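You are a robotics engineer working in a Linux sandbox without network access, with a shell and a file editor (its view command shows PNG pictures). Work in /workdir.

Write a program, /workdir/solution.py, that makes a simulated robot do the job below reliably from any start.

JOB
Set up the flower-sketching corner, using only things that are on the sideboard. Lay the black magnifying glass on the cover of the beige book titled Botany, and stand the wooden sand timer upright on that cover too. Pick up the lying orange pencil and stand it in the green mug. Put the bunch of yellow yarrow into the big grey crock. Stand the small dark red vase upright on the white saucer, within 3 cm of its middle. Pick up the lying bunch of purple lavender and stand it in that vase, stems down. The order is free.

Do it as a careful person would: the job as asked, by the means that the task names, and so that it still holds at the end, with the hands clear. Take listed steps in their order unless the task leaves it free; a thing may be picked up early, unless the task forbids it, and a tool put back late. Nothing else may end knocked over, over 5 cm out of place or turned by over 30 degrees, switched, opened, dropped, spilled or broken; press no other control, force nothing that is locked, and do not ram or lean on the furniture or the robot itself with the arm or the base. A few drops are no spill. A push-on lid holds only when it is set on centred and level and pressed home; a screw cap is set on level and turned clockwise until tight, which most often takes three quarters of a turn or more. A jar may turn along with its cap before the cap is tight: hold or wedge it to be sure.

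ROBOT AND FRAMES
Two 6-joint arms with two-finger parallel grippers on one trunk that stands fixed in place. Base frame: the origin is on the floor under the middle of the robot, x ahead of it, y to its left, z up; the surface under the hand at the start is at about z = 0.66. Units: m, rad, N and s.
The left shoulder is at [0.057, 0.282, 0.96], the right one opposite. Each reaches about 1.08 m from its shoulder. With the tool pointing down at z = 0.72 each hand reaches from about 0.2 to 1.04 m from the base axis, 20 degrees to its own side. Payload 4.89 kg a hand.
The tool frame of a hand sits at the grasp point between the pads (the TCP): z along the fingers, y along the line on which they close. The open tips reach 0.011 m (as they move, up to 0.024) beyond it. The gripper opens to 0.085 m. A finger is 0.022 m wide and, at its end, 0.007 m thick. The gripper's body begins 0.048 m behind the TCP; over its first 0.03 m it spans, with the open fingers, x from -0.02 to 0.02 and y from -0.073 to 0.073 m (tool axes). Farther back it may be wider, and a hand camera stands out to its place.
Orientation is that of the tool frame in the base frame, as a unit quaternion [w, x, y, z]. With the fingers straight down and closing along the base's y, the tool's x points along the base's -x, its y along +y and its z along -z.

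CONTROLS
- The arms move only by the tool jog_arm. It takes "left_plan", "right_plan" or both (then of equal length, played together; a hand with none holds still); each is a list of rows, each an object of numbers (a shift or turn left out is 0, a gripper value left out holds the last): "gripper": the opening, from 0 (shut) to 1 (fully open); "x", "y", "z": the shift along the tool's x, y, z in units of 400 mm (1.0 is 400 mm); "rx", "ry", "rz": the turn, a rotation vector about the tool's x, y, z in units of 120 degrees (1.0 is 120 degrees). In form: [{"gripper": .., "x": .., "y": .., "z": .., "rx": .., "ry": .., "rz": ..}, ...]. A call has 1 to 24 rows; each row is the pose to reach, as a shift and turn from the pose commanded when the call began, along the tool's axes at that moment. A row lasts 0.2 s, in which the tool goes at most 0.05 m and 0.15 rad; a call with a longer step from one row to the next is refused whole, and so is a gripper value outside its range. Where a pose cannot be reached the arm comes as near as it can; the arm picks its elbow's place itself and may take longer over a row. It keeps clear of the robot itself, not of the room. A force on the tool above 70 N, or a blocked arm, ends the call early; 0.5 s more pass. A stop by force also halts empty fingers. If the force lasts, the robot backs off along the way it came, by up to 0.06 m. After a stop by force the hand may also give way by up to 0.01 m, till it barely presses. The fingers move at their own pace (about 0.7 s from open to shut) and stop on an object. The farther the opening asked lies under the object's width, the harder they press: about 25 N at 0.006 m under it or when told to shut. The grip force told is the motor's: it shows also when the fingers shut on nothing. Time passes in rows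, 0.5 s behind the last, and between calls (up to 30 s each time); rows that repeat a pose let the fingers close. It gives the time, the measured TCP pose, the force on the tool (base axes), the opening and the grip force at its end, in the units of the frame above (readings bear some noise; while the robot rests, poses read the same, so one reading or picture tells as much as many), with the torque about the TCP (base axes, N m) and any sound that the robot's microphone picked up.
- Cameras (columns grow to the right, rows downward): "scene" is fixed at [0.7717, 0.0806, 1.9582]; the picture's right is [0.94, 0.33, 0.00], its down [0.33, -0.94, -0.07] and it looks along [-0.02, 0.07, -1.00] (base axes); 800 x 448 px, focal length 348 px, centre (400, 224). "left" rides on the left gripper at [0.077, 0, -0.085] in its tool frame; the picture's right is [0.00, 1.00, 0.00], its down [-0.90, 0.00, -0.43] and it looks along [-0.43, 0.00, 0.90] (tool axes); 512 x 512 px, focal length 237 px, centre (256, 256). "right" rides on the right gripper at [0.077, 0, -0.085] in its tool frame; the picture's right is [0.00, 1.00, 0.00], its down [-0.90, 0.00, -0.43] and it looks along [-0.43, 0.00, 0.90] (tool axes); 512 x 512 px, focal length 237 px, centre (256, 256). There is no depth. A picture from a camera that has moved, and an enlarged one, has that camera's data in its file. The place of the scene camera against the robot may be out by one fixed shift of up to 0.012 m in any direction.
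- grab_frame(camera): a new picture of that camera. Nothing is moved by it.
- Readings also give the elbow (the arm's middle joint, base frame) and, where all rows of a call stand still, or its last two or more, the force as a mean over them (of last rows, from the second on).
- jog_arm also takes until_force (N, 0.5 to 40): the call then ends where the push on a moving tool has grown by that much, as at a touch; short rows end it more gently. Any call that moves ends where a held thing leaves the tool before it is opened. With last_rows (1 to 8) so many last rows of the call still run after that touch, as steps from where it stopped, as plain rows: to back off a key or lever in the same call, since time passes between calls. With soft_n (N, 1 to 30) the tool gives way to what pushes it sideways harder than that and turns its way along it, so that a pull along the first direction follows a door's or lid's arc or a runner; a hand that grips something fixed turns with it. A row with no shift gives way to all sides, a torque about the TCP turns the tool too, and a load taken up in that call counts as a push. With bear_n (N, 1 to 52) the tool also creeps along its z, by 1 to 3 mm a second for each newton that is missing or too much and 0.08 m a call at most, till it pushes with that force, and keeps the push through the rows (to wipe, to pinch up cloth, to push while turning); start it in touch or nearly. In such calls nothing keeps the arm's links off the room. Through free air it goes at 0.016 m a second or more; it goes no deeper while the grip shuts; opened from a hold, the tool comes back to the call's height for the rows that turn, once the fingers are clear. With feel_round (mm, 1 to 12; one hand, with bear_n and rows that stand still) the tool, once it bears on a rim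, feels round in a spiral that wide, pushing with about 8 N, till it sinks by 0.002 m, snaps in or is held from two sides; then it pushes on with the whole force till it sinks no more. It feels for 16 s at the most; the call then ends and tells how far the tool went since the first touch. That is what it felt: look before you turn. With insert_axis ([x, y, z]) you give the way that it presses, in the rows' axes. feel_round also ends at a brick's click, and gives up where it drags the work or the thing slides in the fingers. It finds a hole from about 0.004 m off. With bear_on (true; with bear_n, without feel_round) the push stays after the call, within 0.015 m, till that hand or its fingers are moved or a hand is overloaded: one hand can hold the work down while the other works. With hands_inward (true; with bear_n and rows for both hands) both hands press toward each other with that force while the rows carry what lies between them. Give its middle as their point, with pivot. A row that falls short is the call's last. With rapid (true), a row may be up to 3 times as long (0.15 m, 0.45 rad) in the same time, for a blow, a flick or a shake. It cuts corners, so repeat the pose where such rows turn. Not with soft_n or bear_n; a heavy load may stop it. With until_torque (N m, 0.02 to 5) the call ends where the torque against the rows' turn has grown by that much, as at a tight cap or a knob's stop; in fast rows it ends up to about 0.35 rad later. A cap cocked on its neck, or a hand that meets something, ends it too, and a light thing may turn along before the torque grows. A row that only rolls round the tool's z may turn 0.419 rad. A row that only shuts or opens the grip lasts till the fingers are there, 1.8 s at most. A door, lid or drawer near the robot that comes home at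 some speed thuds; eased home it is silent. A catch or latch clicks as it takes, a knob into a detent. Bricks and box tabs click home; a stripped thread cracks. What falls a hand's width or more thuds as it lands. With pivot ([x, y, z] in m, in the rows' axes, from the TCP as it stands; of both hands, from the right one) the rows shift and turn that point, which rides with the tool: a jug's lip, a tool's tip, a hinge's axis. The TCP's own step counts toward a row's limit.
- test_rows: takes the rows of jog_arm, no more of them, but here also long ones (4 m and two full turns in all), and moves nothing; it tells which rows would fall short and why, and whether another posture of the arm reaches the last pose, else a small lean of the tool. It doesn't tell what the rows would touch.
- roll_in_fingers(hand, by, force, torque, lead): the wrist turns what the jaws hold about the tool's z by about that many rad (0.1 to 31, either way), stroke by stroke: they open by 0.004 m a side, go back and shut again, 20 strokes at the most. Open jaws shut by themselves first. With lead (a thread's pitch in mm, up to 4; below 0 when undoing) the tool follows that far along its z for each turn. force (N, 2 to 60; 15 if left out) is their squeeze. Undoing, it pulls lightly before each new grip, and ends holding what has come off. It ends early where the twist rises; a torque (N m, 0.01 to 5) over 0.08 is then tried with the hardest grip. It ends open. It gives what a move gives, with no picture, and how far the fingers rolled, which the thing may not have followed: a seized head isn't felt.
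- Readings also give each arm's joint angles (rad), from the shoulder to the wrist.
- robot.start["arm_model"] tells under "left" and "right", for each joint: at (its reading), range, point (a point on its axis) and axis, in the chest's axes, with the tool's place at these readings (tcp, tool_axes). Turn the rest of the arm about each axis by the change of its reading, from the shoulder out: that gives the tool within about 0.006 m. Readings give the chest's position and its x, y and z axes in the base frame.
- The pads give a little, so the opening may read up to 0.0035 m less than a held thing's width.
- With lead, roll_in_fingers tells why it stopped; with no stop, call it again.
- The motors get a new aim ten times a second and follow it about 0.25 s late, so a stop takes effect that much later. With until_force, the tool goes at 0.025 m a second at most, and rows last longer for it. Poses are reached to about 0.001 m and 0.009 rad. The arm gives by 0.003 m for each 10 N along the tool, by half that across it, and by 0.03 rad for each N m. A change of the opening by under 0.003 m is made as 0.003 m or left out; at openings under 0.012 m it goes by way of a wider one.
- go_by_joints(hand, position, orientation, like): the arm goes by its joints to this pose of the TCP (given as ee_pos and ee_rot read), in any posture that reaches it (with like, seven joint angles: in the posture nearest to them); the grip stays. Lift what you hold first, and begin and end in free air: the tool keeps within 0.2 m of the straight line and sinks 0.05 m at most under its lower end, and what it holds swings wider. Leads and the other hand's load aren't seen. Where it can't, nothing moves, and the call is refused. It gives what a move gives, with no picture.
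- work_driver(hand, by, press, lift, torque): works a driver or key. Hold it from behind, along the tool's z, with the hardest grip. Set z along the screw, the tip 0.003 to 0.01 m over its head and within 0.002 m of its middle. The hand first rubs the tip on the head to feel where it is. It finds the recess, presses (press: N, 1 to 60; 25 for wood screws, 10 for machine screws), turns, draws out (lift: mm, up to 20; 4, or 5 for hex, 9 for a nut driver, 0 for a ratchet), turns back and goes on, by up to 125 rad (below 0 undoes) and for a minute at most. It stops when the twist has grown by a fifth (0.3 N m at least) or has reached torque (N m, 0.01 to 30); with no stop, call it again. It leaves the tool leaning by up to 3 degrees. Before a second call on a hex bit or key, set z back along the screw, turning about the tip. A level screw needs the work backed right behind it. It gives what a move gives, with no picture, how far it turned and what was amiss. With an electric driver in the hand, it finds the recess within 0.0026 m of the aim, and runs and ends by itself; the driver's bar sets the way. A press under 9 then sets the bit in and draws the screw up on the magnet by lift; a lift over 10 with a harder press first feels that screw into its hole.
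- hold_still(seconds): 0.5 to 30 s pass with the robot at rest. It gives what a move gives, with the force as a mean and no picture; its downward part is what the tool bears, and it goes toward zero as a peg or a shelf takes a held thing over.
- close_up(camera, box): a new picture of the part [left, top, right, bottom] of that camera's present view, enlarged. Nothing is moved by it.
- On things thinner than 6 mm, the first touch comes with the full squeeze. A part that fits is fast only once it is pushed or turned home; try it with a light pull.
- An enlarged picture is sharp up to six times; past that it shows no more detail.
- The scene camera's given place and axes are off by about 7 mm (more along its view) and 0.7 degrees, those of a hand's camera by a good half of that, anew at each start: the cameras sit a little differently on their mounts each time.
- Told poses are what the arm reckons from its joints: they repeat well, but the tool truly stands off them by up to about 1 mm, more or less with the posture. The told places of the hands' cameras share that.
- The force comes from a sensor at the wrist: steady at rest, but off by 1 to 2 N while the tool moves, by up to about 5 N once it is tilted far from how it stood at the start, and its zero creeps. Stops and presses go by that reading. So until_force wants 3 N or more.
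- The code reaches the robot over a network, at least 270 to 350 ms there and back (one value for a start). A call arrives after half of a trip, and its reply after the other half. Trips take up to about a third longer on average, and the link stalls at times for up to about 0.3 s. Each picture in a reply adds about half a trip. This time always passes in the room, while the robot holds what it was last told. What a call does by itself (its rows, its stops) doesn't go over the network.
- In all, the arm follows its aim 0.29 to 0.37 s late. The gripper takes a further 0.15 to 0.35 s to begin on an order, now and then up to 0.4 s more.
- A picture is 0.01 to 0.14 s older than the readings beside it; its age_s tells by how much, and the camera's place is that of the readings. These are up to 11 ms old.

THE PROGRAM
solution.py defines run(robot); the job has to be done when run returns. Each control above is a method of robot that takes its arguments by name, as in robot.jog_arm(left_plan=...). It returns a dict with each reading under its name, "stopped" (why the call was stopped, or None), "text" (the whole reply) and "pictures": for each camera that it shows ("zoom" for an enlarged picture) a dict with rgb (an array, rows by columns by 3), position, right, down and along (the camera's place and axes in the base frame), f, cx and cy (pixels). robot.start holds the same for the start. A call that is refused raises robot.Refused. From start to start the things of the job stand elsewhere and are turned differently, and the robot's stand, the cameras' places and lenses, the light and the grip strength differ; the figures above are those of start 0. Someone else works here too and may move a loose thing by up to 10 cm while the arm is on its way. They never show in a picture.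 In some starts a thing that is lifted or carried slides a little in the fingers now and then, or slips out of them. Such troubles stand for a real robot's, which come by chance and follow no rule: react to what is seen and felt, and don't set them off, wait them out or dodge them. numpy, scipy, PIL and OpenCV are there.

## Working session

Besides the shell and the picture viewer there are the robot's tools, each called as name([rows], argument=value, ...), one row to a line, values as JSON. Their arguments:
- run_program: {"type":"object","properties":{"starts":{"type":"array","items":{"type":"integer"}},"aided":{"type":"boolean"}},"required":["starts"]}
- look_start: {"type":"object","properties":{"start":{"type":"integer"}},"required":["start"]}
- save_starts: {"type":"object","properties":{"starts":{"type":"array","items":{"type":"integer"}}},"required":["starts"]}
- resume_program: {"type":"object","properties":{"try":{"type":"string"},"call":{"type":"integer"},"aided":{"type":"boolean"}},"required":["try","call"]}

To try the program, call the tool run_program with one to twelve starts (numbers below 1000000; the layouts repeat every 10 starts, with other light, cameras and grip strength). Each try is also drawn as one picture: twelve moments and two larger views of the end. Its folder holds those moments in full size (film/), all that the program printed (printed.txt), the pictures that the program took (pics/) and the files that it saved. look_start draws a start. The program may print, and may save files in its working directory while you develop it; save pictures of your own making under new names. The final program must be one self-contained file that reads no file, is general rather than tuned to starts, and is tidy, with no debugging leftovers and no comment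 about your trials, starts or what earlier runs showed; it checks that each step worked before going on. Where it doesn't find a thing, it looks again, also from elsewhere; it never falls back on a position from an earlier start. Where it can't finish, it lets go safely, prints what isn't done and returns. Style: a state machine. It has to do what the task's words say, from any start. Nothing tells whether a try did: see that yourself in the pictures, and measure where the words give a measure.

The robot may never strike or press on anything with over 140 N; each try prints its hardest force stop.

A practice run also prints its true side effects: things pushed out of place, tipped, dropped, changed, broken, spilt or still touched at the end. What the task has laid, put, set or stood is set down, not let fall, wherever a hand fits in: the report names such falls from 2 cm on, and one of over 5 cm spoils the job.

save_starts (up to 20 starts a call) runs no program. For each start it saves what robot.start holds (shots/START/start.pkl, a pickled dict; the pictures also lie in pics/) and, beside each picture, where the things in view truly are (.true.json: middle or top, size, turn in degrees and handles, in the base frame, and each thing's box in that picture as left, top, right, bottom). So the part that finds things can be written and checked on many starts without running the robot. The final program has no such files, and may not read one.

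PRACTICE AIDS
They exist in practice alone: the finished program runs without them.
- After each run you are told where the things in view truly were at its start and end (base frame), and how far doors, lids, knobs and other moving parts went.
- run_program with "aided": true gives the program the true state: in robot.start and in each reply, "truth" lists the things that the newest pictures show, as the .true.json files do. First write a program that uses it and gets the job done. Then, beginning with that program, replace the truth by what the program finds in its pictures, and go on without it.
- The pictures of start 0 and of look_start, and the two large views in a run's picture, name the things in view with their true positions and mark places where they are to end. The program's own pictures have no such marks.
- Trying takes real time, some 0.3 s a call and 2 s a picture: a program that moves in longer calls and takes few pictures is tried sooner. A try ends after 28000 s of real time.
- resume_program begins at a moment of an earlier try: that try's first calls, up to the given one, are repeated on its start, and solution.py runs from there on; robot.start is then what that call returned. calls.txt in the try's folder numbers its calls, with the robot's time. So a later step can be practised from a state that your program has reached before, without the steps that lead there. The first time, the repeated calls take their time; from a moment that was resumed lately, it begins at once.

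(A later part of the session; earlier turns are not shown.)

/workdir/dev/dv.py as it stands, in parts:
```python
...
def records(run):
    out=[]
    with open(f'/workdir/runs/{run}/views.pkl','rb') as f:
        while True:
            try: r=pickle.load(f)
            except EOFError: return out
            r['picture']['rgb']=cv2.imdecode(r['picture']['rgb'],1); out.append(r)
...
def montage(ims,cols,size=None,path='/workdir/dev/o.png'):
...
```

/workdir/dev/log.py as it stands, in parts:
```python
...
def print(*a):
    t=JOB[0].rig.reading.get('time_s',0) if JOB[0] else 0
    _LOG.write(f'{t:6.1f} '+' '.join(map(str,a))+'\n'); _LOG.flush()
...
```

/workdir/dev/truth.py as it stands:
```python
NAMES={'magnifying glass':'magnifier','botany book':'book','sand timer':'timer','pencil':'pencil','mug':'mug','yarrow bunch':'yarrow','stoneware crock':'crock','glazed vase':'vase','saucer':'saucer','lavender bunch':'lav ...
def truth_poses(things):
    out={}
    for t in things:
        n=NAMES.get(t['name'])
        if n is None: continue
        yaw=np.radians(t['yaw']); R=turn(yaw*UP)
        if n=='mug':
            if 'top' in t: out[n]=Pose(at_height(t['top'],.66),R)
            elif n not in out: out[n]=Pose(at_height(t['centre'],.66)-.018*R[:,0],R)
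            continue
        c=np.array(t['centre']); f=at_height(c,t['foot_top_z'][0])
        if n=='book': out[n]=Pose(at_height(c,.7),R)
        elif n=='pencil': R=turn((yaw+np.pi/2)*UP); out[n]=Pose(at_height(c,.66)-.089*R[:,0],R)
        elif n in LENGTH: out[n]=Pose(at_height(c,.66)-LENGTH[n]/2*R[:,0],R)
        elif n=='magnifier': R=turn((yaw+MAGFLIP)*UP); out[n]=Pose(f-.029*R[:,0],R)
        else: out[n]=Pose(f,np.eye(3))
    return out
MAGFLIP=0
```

```bash
cd /workdir; for r in runs/012*; do grep -v "changed by as much\|end check\|end align\|end approach" $r/log.txt | cut -c1-220; done
```

```text
  37.3  end survey None None cpu 1.6
  37.3 CHOOSE stems left flip 1.0 cost 2.6 lean 20 side -1.0 down [ 0.496  -0.0652  0.8218] cpu 1.3
  55.3 touch error 0.0012 [ 0.6 -1.2  2. ]
  58.7 asked 0.0067 0.0101 17.7 None
  58.7 closed 0.0101 17.7
  62.1 hold 0.0101 17.0 [0.5 0.3 0.7]
  62.1  end grasp yarrow ([0.399, 0.176, 0.748], -49.0, 1) cpu 0.1
  67.6 hold 0.0101 17.3 [-1.2 -0.4 -2.5]
  67.6  end carry yarrow ([0.498, -0.074, 0.885], 112.0, 91) cpu 0.4
  67.6 CHOOSE heads right flip 1.0 cost 2.5 lean 90 side 0.0 down [ 0.8698 -0.0721  0.8637] cpu 0.1
  73.0 in air: expected centre [ 0.4984 -0.0736  0.8849] axis [-0.0047  0.0007  1.    ] {'name': 'yarrow bunch', 'centre': [0.498, -0.073, 0.885], 'size': [0.21, 0.118, 0.038], 'yaw': 114.0, 'tilt': 91, 'foot_top_z': [0.
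  75.9 in air: expected centre [ 0.4984 -0.0736  0.8849] axis [-0.0047  0.0007  1.    ] {'name': 'yarrow bunch', 'centre': [0.498, -0.074, 0.885], 'size': [0.21, 0.118, 0.038], 'yaw': 115.0, 'tilt': 91, 'foot_top_z': [0.
  82.2 closed 0.0265 34.2
  82.2  end grasp yarrow ([0.498, -0.072, 0.885], 119.0, 91) cpu 0.0
  82.2 grasp: the fingers did not close on the thing as expected
  82.2  end recover yarrow ([0.498, -0.072, 0.885], 119.0, 91) cpu 0.0
  82.2 Not done: the yarrow is in the crock
  82.2 Not done: the vase stands on the saucer
  82.2 Not done: the lavender stands in the vase
  82.2 Not done: the pencil stands in the mug
  38.4  end survey None None cpu 1.5
  38.4 CHOOSE stems left flip 1.0 cost 2.6 lean 20 side -1.0 down [ 0.496  -0.0652  0.8058] cpu 1.3
  57.6 touch error 0.0011 [-0.1 -0.6  0.5]
  60.5 closed 0.0075 32.9
  64.0 hold 0.0061 31.9 [-0.4 -0.7 -0.3]
  64.0  end grasp yarrow ([0.433, 0.138, 0.747], -51.0, 3) cpu 0.1
  69.9 hold 0.0055 31.0 [ 1.2  2.4 -0.5]
  69.9  end carry yarrow ([0.495, -0.075, 0.886], 176.0, 91) cpu 0.5
  69.9 CHOOSE heads right flip 1.0 cost 2.7 lean 90 side -1.0 down [ 0.902  -0.1074  0.8637] cpu 0.2
  75.4 in air: expected centre [ 0.4977 -0.0736  0.8852] axis [-0.004   0.0008  1.    ] {'name': 'yarrow bunch', 'centre': [0.495, -0.075, 0.886], 'size': [0.21, 0.118, 0.038], 'yaw': 176.0, 'tilt': 91, 'foot_top_z': [0.
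  78.6 in air: expected centre [ 0.4977 -0.0736  0.8852] axis [-0.004   0.0008  1.    ] {'name': 'yarrow bunch', 'centre': [0.495, -0.075, 0.886], 'size': [0.21, 0.118, 0.038], 'yaw': 176.0, 'tilt': 91, 'foot_top_z': [0.
  85.6 closed 0.0319 32.7
  92.6 hold 0.0215 32.8 [ 0.4 -0.6 -0.9]
  92.6  end grasp yarrow ([0.495, -0.071, 0.955], 141.0, 93) cpu 0.1
  96.6 hold 0.0212 32.8 [-1.5  0.2 -0.4]
  96.6  end carry yarrow ([0.878, -0.096, 1.033], -134.0, 79) cpu 0.0
 118.2 set down -0.0062 True [-0.4  0.   0.4] 0.0212 33.0
 122.0  end set_down yarrow ([0.882, -0.091, 0.751], -144.0, 97) cpu 0.0
 122.0 CHOOSE vase right flip 1.0 cost 0.9 lean 0 side -1.0 down [ 0.552 -0.066  0.774] cpu 0.2
 145.6 closed 0.0348 32.6
 149.3 hold 0.0348 33.0 [-0.2 -0.2 -1.9]
 149.3  end grasp vase ([0.775, -0.01, 0.785], -85.0, 0) cpu 0.0
 152.3 hold 0.0348 32.3 [ 0.4 -0.1 -2.2]
 152.3  end carry vase ([0.551, -0.066, 0.766], -85.0, 0) cpu 0.0
 161.2 set down -0.0014 True [-0.5 -0.7  0.3] 0.0348 32.7
 165.1  end set_down vase ([0.552, -0.066, 0.72], -85.0, 0) cpu 0.0
 165.1 CHOOSE lavender right flip 1.0 cost 4.0 lean 20 side -1.0 down [ 0.5468 -0.0467  0.8042] cpu 0.2
 182.1 touch error 0.0003 [-1.6 -1.1  1.3]
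 185.2 asked 0.021 0.0223 3.7 None
 186.7 asked 0.0179 0.022 9.6 None
 186.7 closed 0.022 9.6
 190.2 hold 0.022 9.6 [-1.2 -1.1  0.3]
 190.2  end grasp lavender ([0.616, 0.25, 0.741], -77.0, 2) cpu 0.1
 197.2 hold 0.0203 5.6 [ 1.9 -0.4 -3.5]
 197.2  end carry lavender ([0.547, -0.064, 0.914], -29.0, 87) cpu 0.1
 210.0 set down 0.0008 False [ 1.8  0.  -3.2] 0.0203 4.8
 213.7  end set_down lavender ([0.549, -0.063, 0.783], -115.0, 82) cpu 0.0
 213.7 CHOOSE pencil left flip 1.0 cost 1.3 lean 20 side 1.0 down [0.3889 0.446  0.8056] cpu 0.2
 240.0 touch error 0.001 [ 0.4 -1.   0.8]
 242.9 closed 0.0084 32.8
 246.4 hold 0.0084 32.5 [ 0.3 -0.7 -0.5]
 246.4  end grasp pencil ([0.276, 0.091, 0.734], 45.0, 90) cpu 0.0
 255.2    ODD jog_arm ['heard: thu', 'stopped in row 5 (left hand): the held thing left the tool']
 257.1  end carry pencil ([0.41, 0.334, 0.664], 135.0, 90) cpu 0.1
 257.1 carry: stopped in row 5 (left hand): the held thing left the tool; the commanded pose is now the measured one
 260.8 MOVED pencil [0.134  0.3689 0.    ]
 260.8  end recover pencil ([0.41, 0.334, 0.664], 135.0, 90) cpu 0.0
 260.8 CHOOSE pencil left flip 1.0 cost 3.6 lean 0 side 1.0 down [0.3934 0.4386 0.7976] cpu 0.2
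 277.3 touch error 0.0012 [0.5 0.3 0.3]
 280.0 closed 0.0084 32.5
 283.5 hold 0.0084 33.3 [ 0.1 -0.1 -0.7]
 283.5  end grasp pencil ([0.41, 0.334, 0.734], 135.0, 90) cpu 0.1
 296.1 hold 0.0084 32.1 [ 1.8  3.1 -1. ]
 296.1  end carry pencil ([0.402, 0.43, 0.872], -135.0, 12) cpu 0.2
 296.1 MOVED mug [-0.004  0.001  0.   ]
 308.9 set down 0.001 True [1.9 2.9 1.7] 0.0084 32.9
 312.8  end set_down pencil ([0.403, 0.429, 0.742], 174.0, 35) cpu 0.0
 312.8 CHOOSE pencil left flip 1.0 cost 3.6 lean 0 side 1.0 down [0.3886 0.4404 0.7979] cpu 0.0
 326.4  end review pencil ([0.403, 0.429, 0.742], 174.0, 35) cpu 0.8
```

View /workdir/runs/012_start9/film.png

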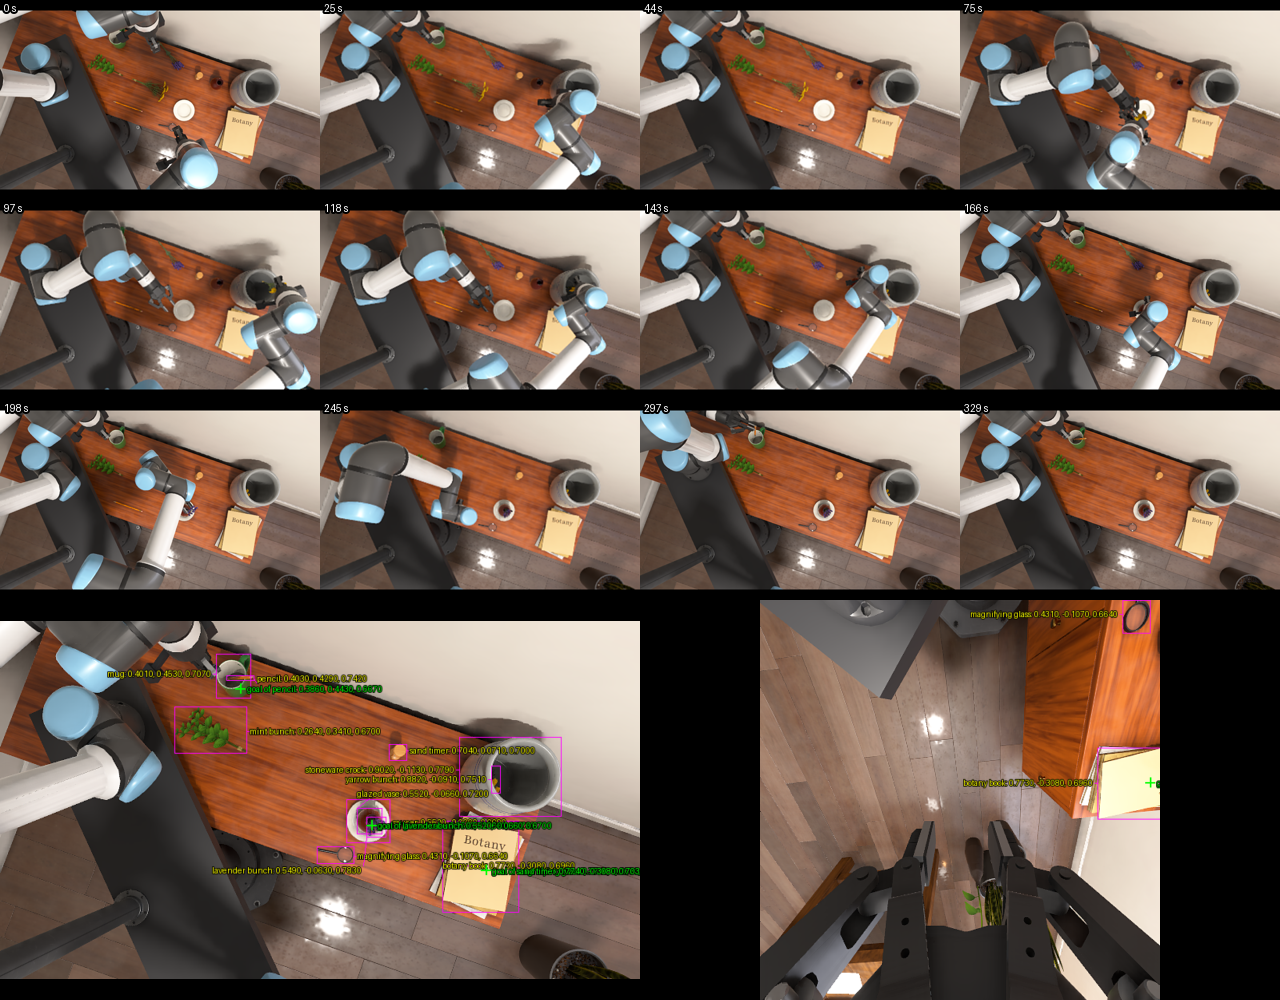

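```bash
cd /workdir && python - <<'EOF'
exec(open('/workdir/dev/dv.py').read())
rs=[r for r in records('012_start9') if r['name'] in('yarrow','lavender','pencil') and r['camera']!='scene' and r['state']!='review']
print([(r['state'],r['name']) for r in rs])
montage([r['picture']['rgb'] for r in rs[2:10]+rs[-3:]]+[records('012_start4')[-1]['picture']['rgb']],4,(400,400),'/workdir/dev/o2.png')
EOF
```

```text
[('approach', 'yarrow'), ('grasp', 'yarrow'), ('approach', 'yarrow'), ('grasp', 'yarrow'), ('align', 'yarrow'), ('check', 'yarrow'), ('approach', 'lavender'), ('grasp', 'lavender'), ('align', 'lavender'), ('check', 'lavender'), ('approach', 'pencil'), ('grasp', 'pencil'), ('recover', 'pencil'), ('approach', 'pencil'), ('grasp', 'pencil'), ('align', 'pencil'), ('check', 'pencil')]
```

View /workdir/dev/o2.png

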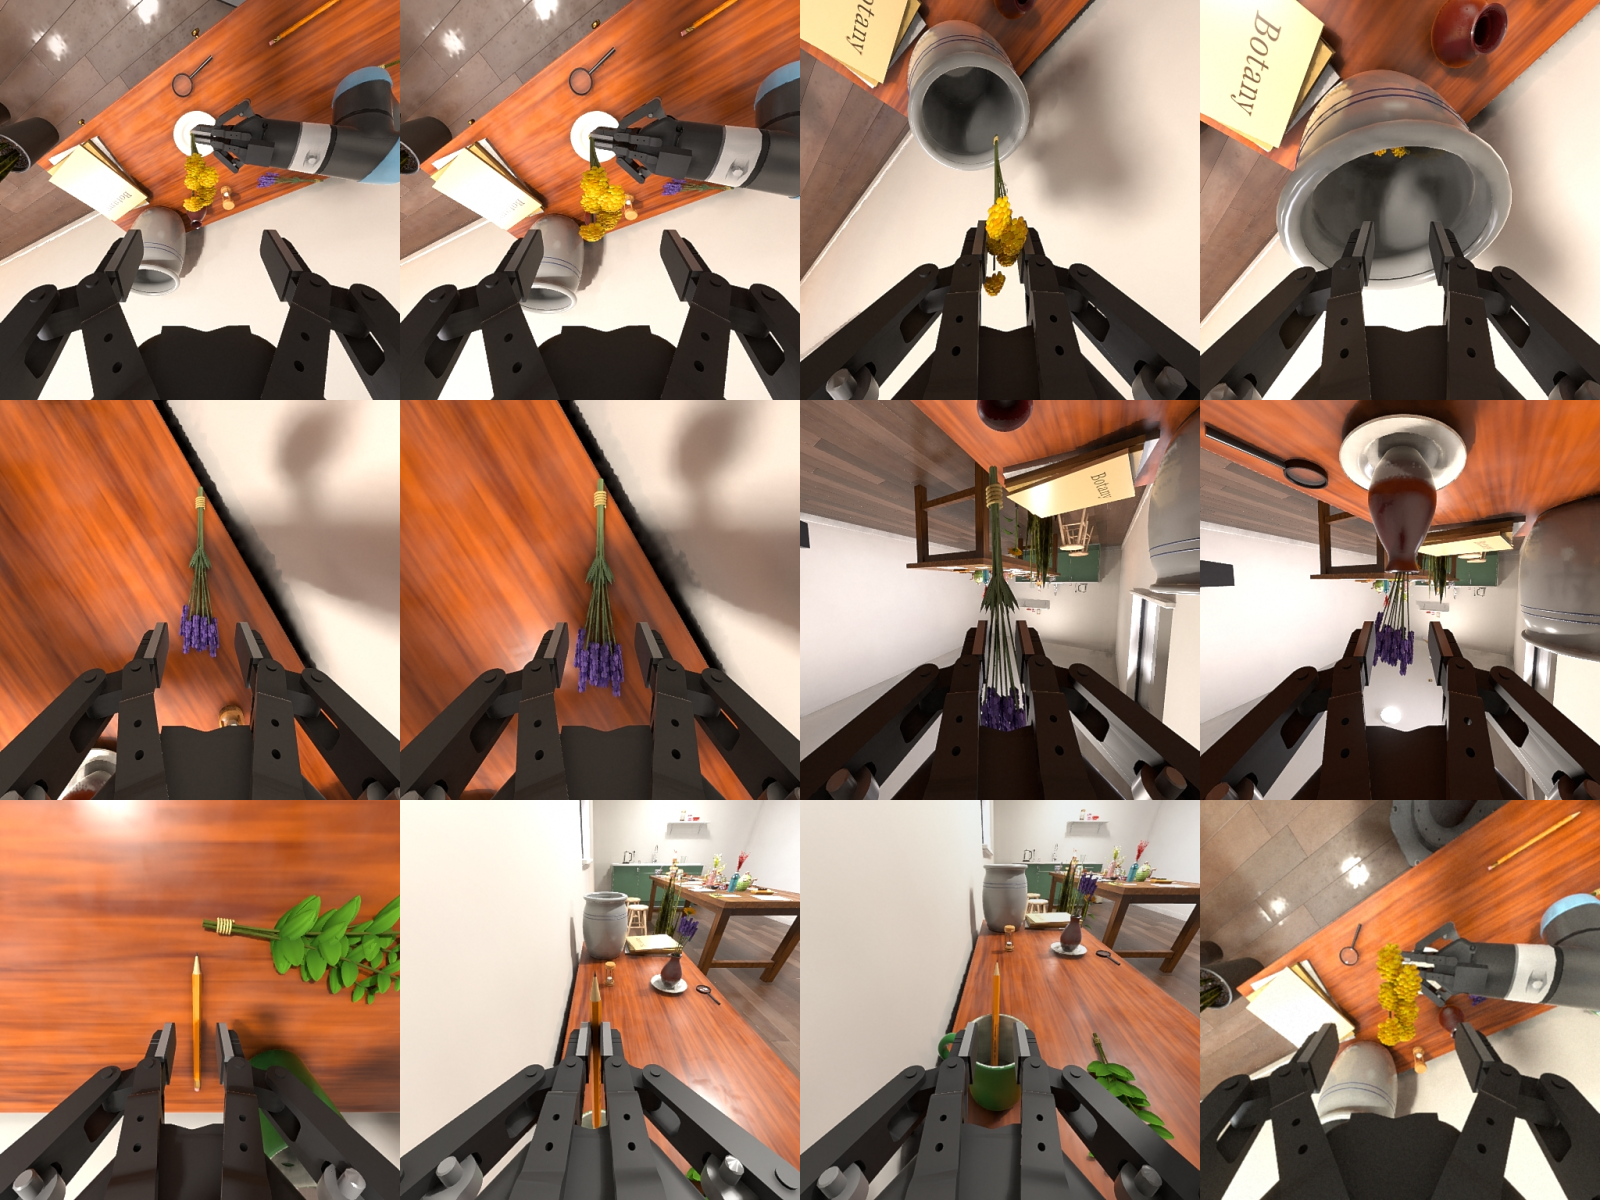

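```bash
cd /workdir && wc -l src/* dev/* && cat src/00_head.py src/10_kin.py
```

```text
      93 src/00_head.py
     116 src/10_kin.py
     193 src/20_plan.py
     223 src/30_view.py
      61 src/35_things.py
     119 src/50_rig.py
     220 src/60_grasp.py
     260 src/70_job.py
      17 dev/aided.py
      17 dev/b1.py
      16 dev/b2.py
      38 dev/base0.py
      12 dev/beam.py
    1285 dev/core.py
      24 dev/dv.py
       7 dev/exp.py
      85 dev/explore_lib.py
       4 dev/job.sh
      22 dev/kin.py
      47 dev/log.py
       9 dev/lst.py
   14970 dev/m0.png
   14554 dev/m3.png
   14535 dev/m6.png
   15359 dev/m9.png
       2 dev/mk.sh
      48 dev/mock.py
      19 dev/mont.py
    6756 dev/o.png
   10869 dev/o2.png
      28 dev/ortho.py
      19 dev/t1.py
      14 dev/t2.py
      28 dev/t3.py
       9 dev/t4.py
      19 dev/truth.py
   80097 total
"""Sets up the flower-sketching corner on the sideboard."""
from dataclasses import dataclass, field, replace
from enum import Enum

import cv2
import numpy as np
from scipy import ndimage
from scipy.optimize import least_squares
from scipy.spatial.transform import Rotation

UP = np.array([0.0, 0.0, 1.0])
ARMS = ("left", "right")


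class Setback(Exception):
    """A step did not work as planned; the state machine decides what follows."""


def other(arm):
    return ARMS[1 - ARMS.index(arm)]


# ---------------------------------------------------------------- geometry

def unit(v):
    v = np.asarray(v, float)
    return v / np.linalg.norm(v, axis=-1, keepdims=True)


def heading(angle):
    return np.array([np.cos(angle), np.sin(angle), 0.0])


def azimuth(v):
    return float(np.arctan2(v[1], v[0]))


def at_height(point, z):
    return np.array([point[0], point[1], z])


def gap(a, b):
    """Horizontal distance of two points."""
    return float(np.hypot(a[0] - b[0], a[1] - b[1]))


def turn(rotvec):
    return Rotation.from_rotvec(rotvec).as_matrix()


def turn_between(a, b):
    """The shortest rotation that takes direction a to direction b."""
    axis = np.cross(a, b)
    sine = np.linalg.norm(axis)
    return np.eye(3) if sine < 1e-9 else turn(axis / sine * np.arctan2(sine, np.dot(a, b)))


def axes(z, x_hint):
    """A rotation with this z axis whose x axis is as near to the hint as can be."""
    z = unit(z)
    x = unit(x_hint - z * np.dot(x_hint, z))
    return np.column_stack([x, np.cross(z, x), z])


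@dataclass(frozen=True)
class Pose:
    p: np.ndarray
    R: np.ndarray

    def __matmul__(self, other):
        return Pose(self.p + self.R @ other.p, self.R @ other.R)

    def inverse(self):
        return Pose(-self.R.T @ self.p, self.R.T)

    def apply(self, points):
        return np.asarray(points) @ self.R.T + self.p

    def shifted(self, by):
        return Pose(self.p + by, self.R)

    def backed(self, by):
        return self.shifted(-by * self.R[:, 2])

    def line_to(self, other, step=0.01, angle=0.05):
        """Evenly spaced poses on the straight way to the other pose, without this one."""
        spin = Rotation.from_matrix(self.R.T @ other.R).as_rotvec()
        count = int(max(np.linalg.norm(other.p - self.p) / step, np.linalg.norm(spin) / angle)) + 1
        parts = np.arange(1, count + 1) / count
        turns = turn(parts[:, None] * spin)
        return [Pose(self.p + k * (other.p - self.p), self.R @ r) for k, r in zip(parts, turns)]


# ---------------------------------------------------------------- the arms

SIDE = {"left": 1.0, "right": -1.0}
UPPER_ARM, FOREARM, WRIST_OFFSET, WRIST_LINK, TOOL_LENGTH = 0.425, 0.392, 0.134, 0.1, 0.242
JOINT_LOW = np.array([-2.92, -1.60, 0.25, -1.11, -2.92, -3.02])
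JOINT_HIGH = np.array([2.92, 1.90, 2.80, 4.72, 2.92, 3.02])
WRIST_BEND = 0.22           # the least distance of the fifth joint from its singular angles
FULL_OPENING = 0.085


def shoulder(arm):
    return np.array([0.06, 0.42 * SIDE[arm], 0.96])


def arm_chain(arm, q):
    """Joint places and tool poses for rows of six joint angles."""
    q, side = np.atleast_2d(q), SIDE[arm]
    swing = -side * q[:, 0]
    ahead = np.column_stack([np.cos(swing), np.sin(swing), np.zeros(len(q))])
    inward = -side * np.cross(UP, ahead)
    cos, sin = (lambda a: np.cos(a)[:, None]), (lambda a: np.sin(a)[:, None])
    elbow = shoulder(arm) + UPPER_ARM * (ahead * sin(q[:, 1]) + UP * cos(q[:, 1]))
    bend = q[:, 1] + q[:, 2]
    forearm_end = elbow + FOREARM * (ahead * sin(bend) + UP * cos(bend))
    link = ahead * cos(bend - q[:, 3]) - UP * sin(bend - q[:, 3])
    wrist = forearm_end + WRIST_OFFSET * inward + WRIST_LINK * link
    z = inward * cos(q[:, 4]) + side * np.cross(link, inward) * sin(q[:, 4])
    x = -link * cos(q[:, 5]) + side * np.cross(z, link) * sin(q[:, 5])
    return dict(inward=inward, elbow=elbow, forearm_end=forearm_end, link=link, wrist=wrist,
                p=wrist + TOOL_LENGTH * z, R=np.stack([x, np.cross(z, x), z], axis=2))


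def tool_poses(arm, q):
    chain = arm_chain(arm, q)
    return [Pose(p, R) for p, R in zip(chain["p"], chain["R"])]


def joints_for(arm, poses, flip):
    """Joint angles for the poses in one of the two wrist postures; NaN rows are out of reach."""
    side = SIDE[arm]
    R = np.array([pose.R for pose in poses])
    x, z = R[:, :, 0], R[:, :, 2]
    reach = np.array([pose.p for pose in poses]) - TOOL_LENGTH * z - shoulder(arm)
    dot = lambda a, b: np.sum(a * b, axis=1)
    with np.errstate(invalid="ignore", divide="ignore"):
        out = np.sqrt(reach[:, 0] ** 2 + reach[:, 1] ** 2 - WRIST_OFFSET ** 2)
        swing = np.arctan2(reach[:, 1], reach[:, 0]) + np.arctan2(side * WRIST_OFFSET, out)
        ahead = np.column_stack([np.cos(swing), np.sin(swing), np.zeros(len(R))])
        inward = -side * np.cross(UP, ahead)
        q4 = flip * np.arccos(np.clip(dot(z, inward), -1, 1))
        link = side * np.cross(inward, z) / np.sin(q4)[:, None]
        far, high = out - WRIST_LINK * dot(link, ahead), reach[:, 2] - WRIST_LINK * link[:, 2]
        q2 = np.arccos((far ** 2 + high ** 2 - UPPER_ARM ** 2 - FOREARM ** 2) / (2 * UPPER_ARM * FOREARM))
        q1 = np.arctan2(far, high) - np.arctan2(FOREARM * np.sin(q2), UPPER_ARM + FOREARM * np.cos(q2))
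        q3 = (q1 + q2 + np.arctan2(link[:, 2], dot(link, ahead)) + 1.3) % (2 * np.pi) - 1.3
        q5 = np.arctan2(side * dot(x, np.cross(z, link)), -dot(x, link))
        q = np.column_stack([(-side * swing + np.pi) % (2 * np.pi) - np.pi, q1, q2, q3, q4, q5])
        good = np.all((q >= JOINT_LOW) & (q <= JOINT_HIGH), axis=1) & (np.abs(q4) > WRIST_BEND)
    q[~good] = np.nan
    return q


def joint_line(a, b, step=0.04):
    """Joint angles on the straight way from a to b, with both ends."""
    span = np.abs(b - a) @ np.array([1.0, 1.0, 0.8, 0.45, 0.4, 0.25])
    return np.linspace(a, b, int(max(span / step, np.abs(b - a).max() / 0.1)) + 2)


def finger_reach(opening):
    """How far the finger tips reach beyond the TCP."""
    return 0.024 - 0.013 * (opening / FULL_OPENING) ** 2


def finger_balls(opening):
    """Balls (x, y, z, radius) in the tool frame that cover the two pads."""
    tip, y = finger_reach(opening), opening / 2 + 0.004
    return np.array([(x, s * y, tip - back, 0.005) for s in (-1, 1) for x in (-0.0065, 0.0065)
                     for back in (0.005, 0.014, 0.024)])


def hand_balls(opening):
    """Balls in the tool frame that cover the gripper behind its pads, and the camera."""
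    tip, y, part = finger_reach(opening), opening / 2, opening / FULL_OPENING
    balls = [(0, 0, z, 0.041) for z in (-0.105, -0.125, -0.15)]
    balls += [(0, -0.018, -0.078, 0.031), (0, 0.018, -0.078, 0.031)]
    balls += [(0.05, 0, -0.105, 0.018), (0.085, 0, -0.1, 0.031)]
    for s in (-1, 1):
        balls += [(0, s * (y + 0.008), tip - 0.033, 0.014), (0, s * (y + 0.012), tip - 0.046, 0.018),
                  (0, s * (0.034 + 0.022 * part), -0.043 - 0.008 * part, 0.019),
                  (0, s * (0.046 + 0.009 * part), -0.066 - 0.006 * part, 0.02), (0, s * 0.04, -0.085, 0.02)]
    return np.array(balls)


def link_balls(arm, chain):
    """Centres and radii of balls that cover the links: first the upper arm and forearm, then the wrist."""
    inward, elbow, end, wrist = chain["inward"], chain["elbow"], chain["forearm_end"], chain["wrist"]
    base, link, z = shoulder(arm) + 0 * elbow, chain["link"], chain["R"][:, :, 2]
    rods = [(base - 0.1 * UP, base + 0.02 * UP, 0.068, 3), (base + 0.06 * inward, base + 0.15 * inward, 0.066, 2),
            (base + 0.138 * inward, elbow + 0.138 * inward, 0.055, 8), (elbow, elbow + 0.15 * inward, 0.066, 4),
            (elbow, end, 0.046, 9), (end - 0.025 * inward, end + 0.13 * inward, 0.047, 4),
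            (wrist - 0.125 * link, wrist, 0.047, 4), (wrist - 0.025 * z, wrist + 0.06 * z, 0.047, 3)]
    centres = [a + k * (b - a) for a, b, _, n in rods for k in np.linspace(0, 1, n)]
    return np.stack(centres, axis=1), np.concatenate([[r] * n for _, _, r, n in rods])


BASE_BALLS, INNER_BALLS, MID_BALLS = 5, 17, 26      # where the base, the upper arm and the forearm end in that list


def beam_distance(points):
    """Distance from the robot's cross beam, its column and its mast."""
    out = np.abs(points - [0.005, 0.0, 0.765]) - [0.148, 0.558, 0.035]
    beam = np.linalg.norm(np.maximum(out, 0), axis=-1) + np.minimum(out.max(axis=-1), 0)
    column = np.maximum(np.hypot(points[..., 0], points[..., 1]) - 0.12, points[..., 2] - 0.76)
    return np.minimum(np.minimum(beam, column), np.hypot(points[..., 0] + 0.1, points[..., 1]) - 0.035)
```

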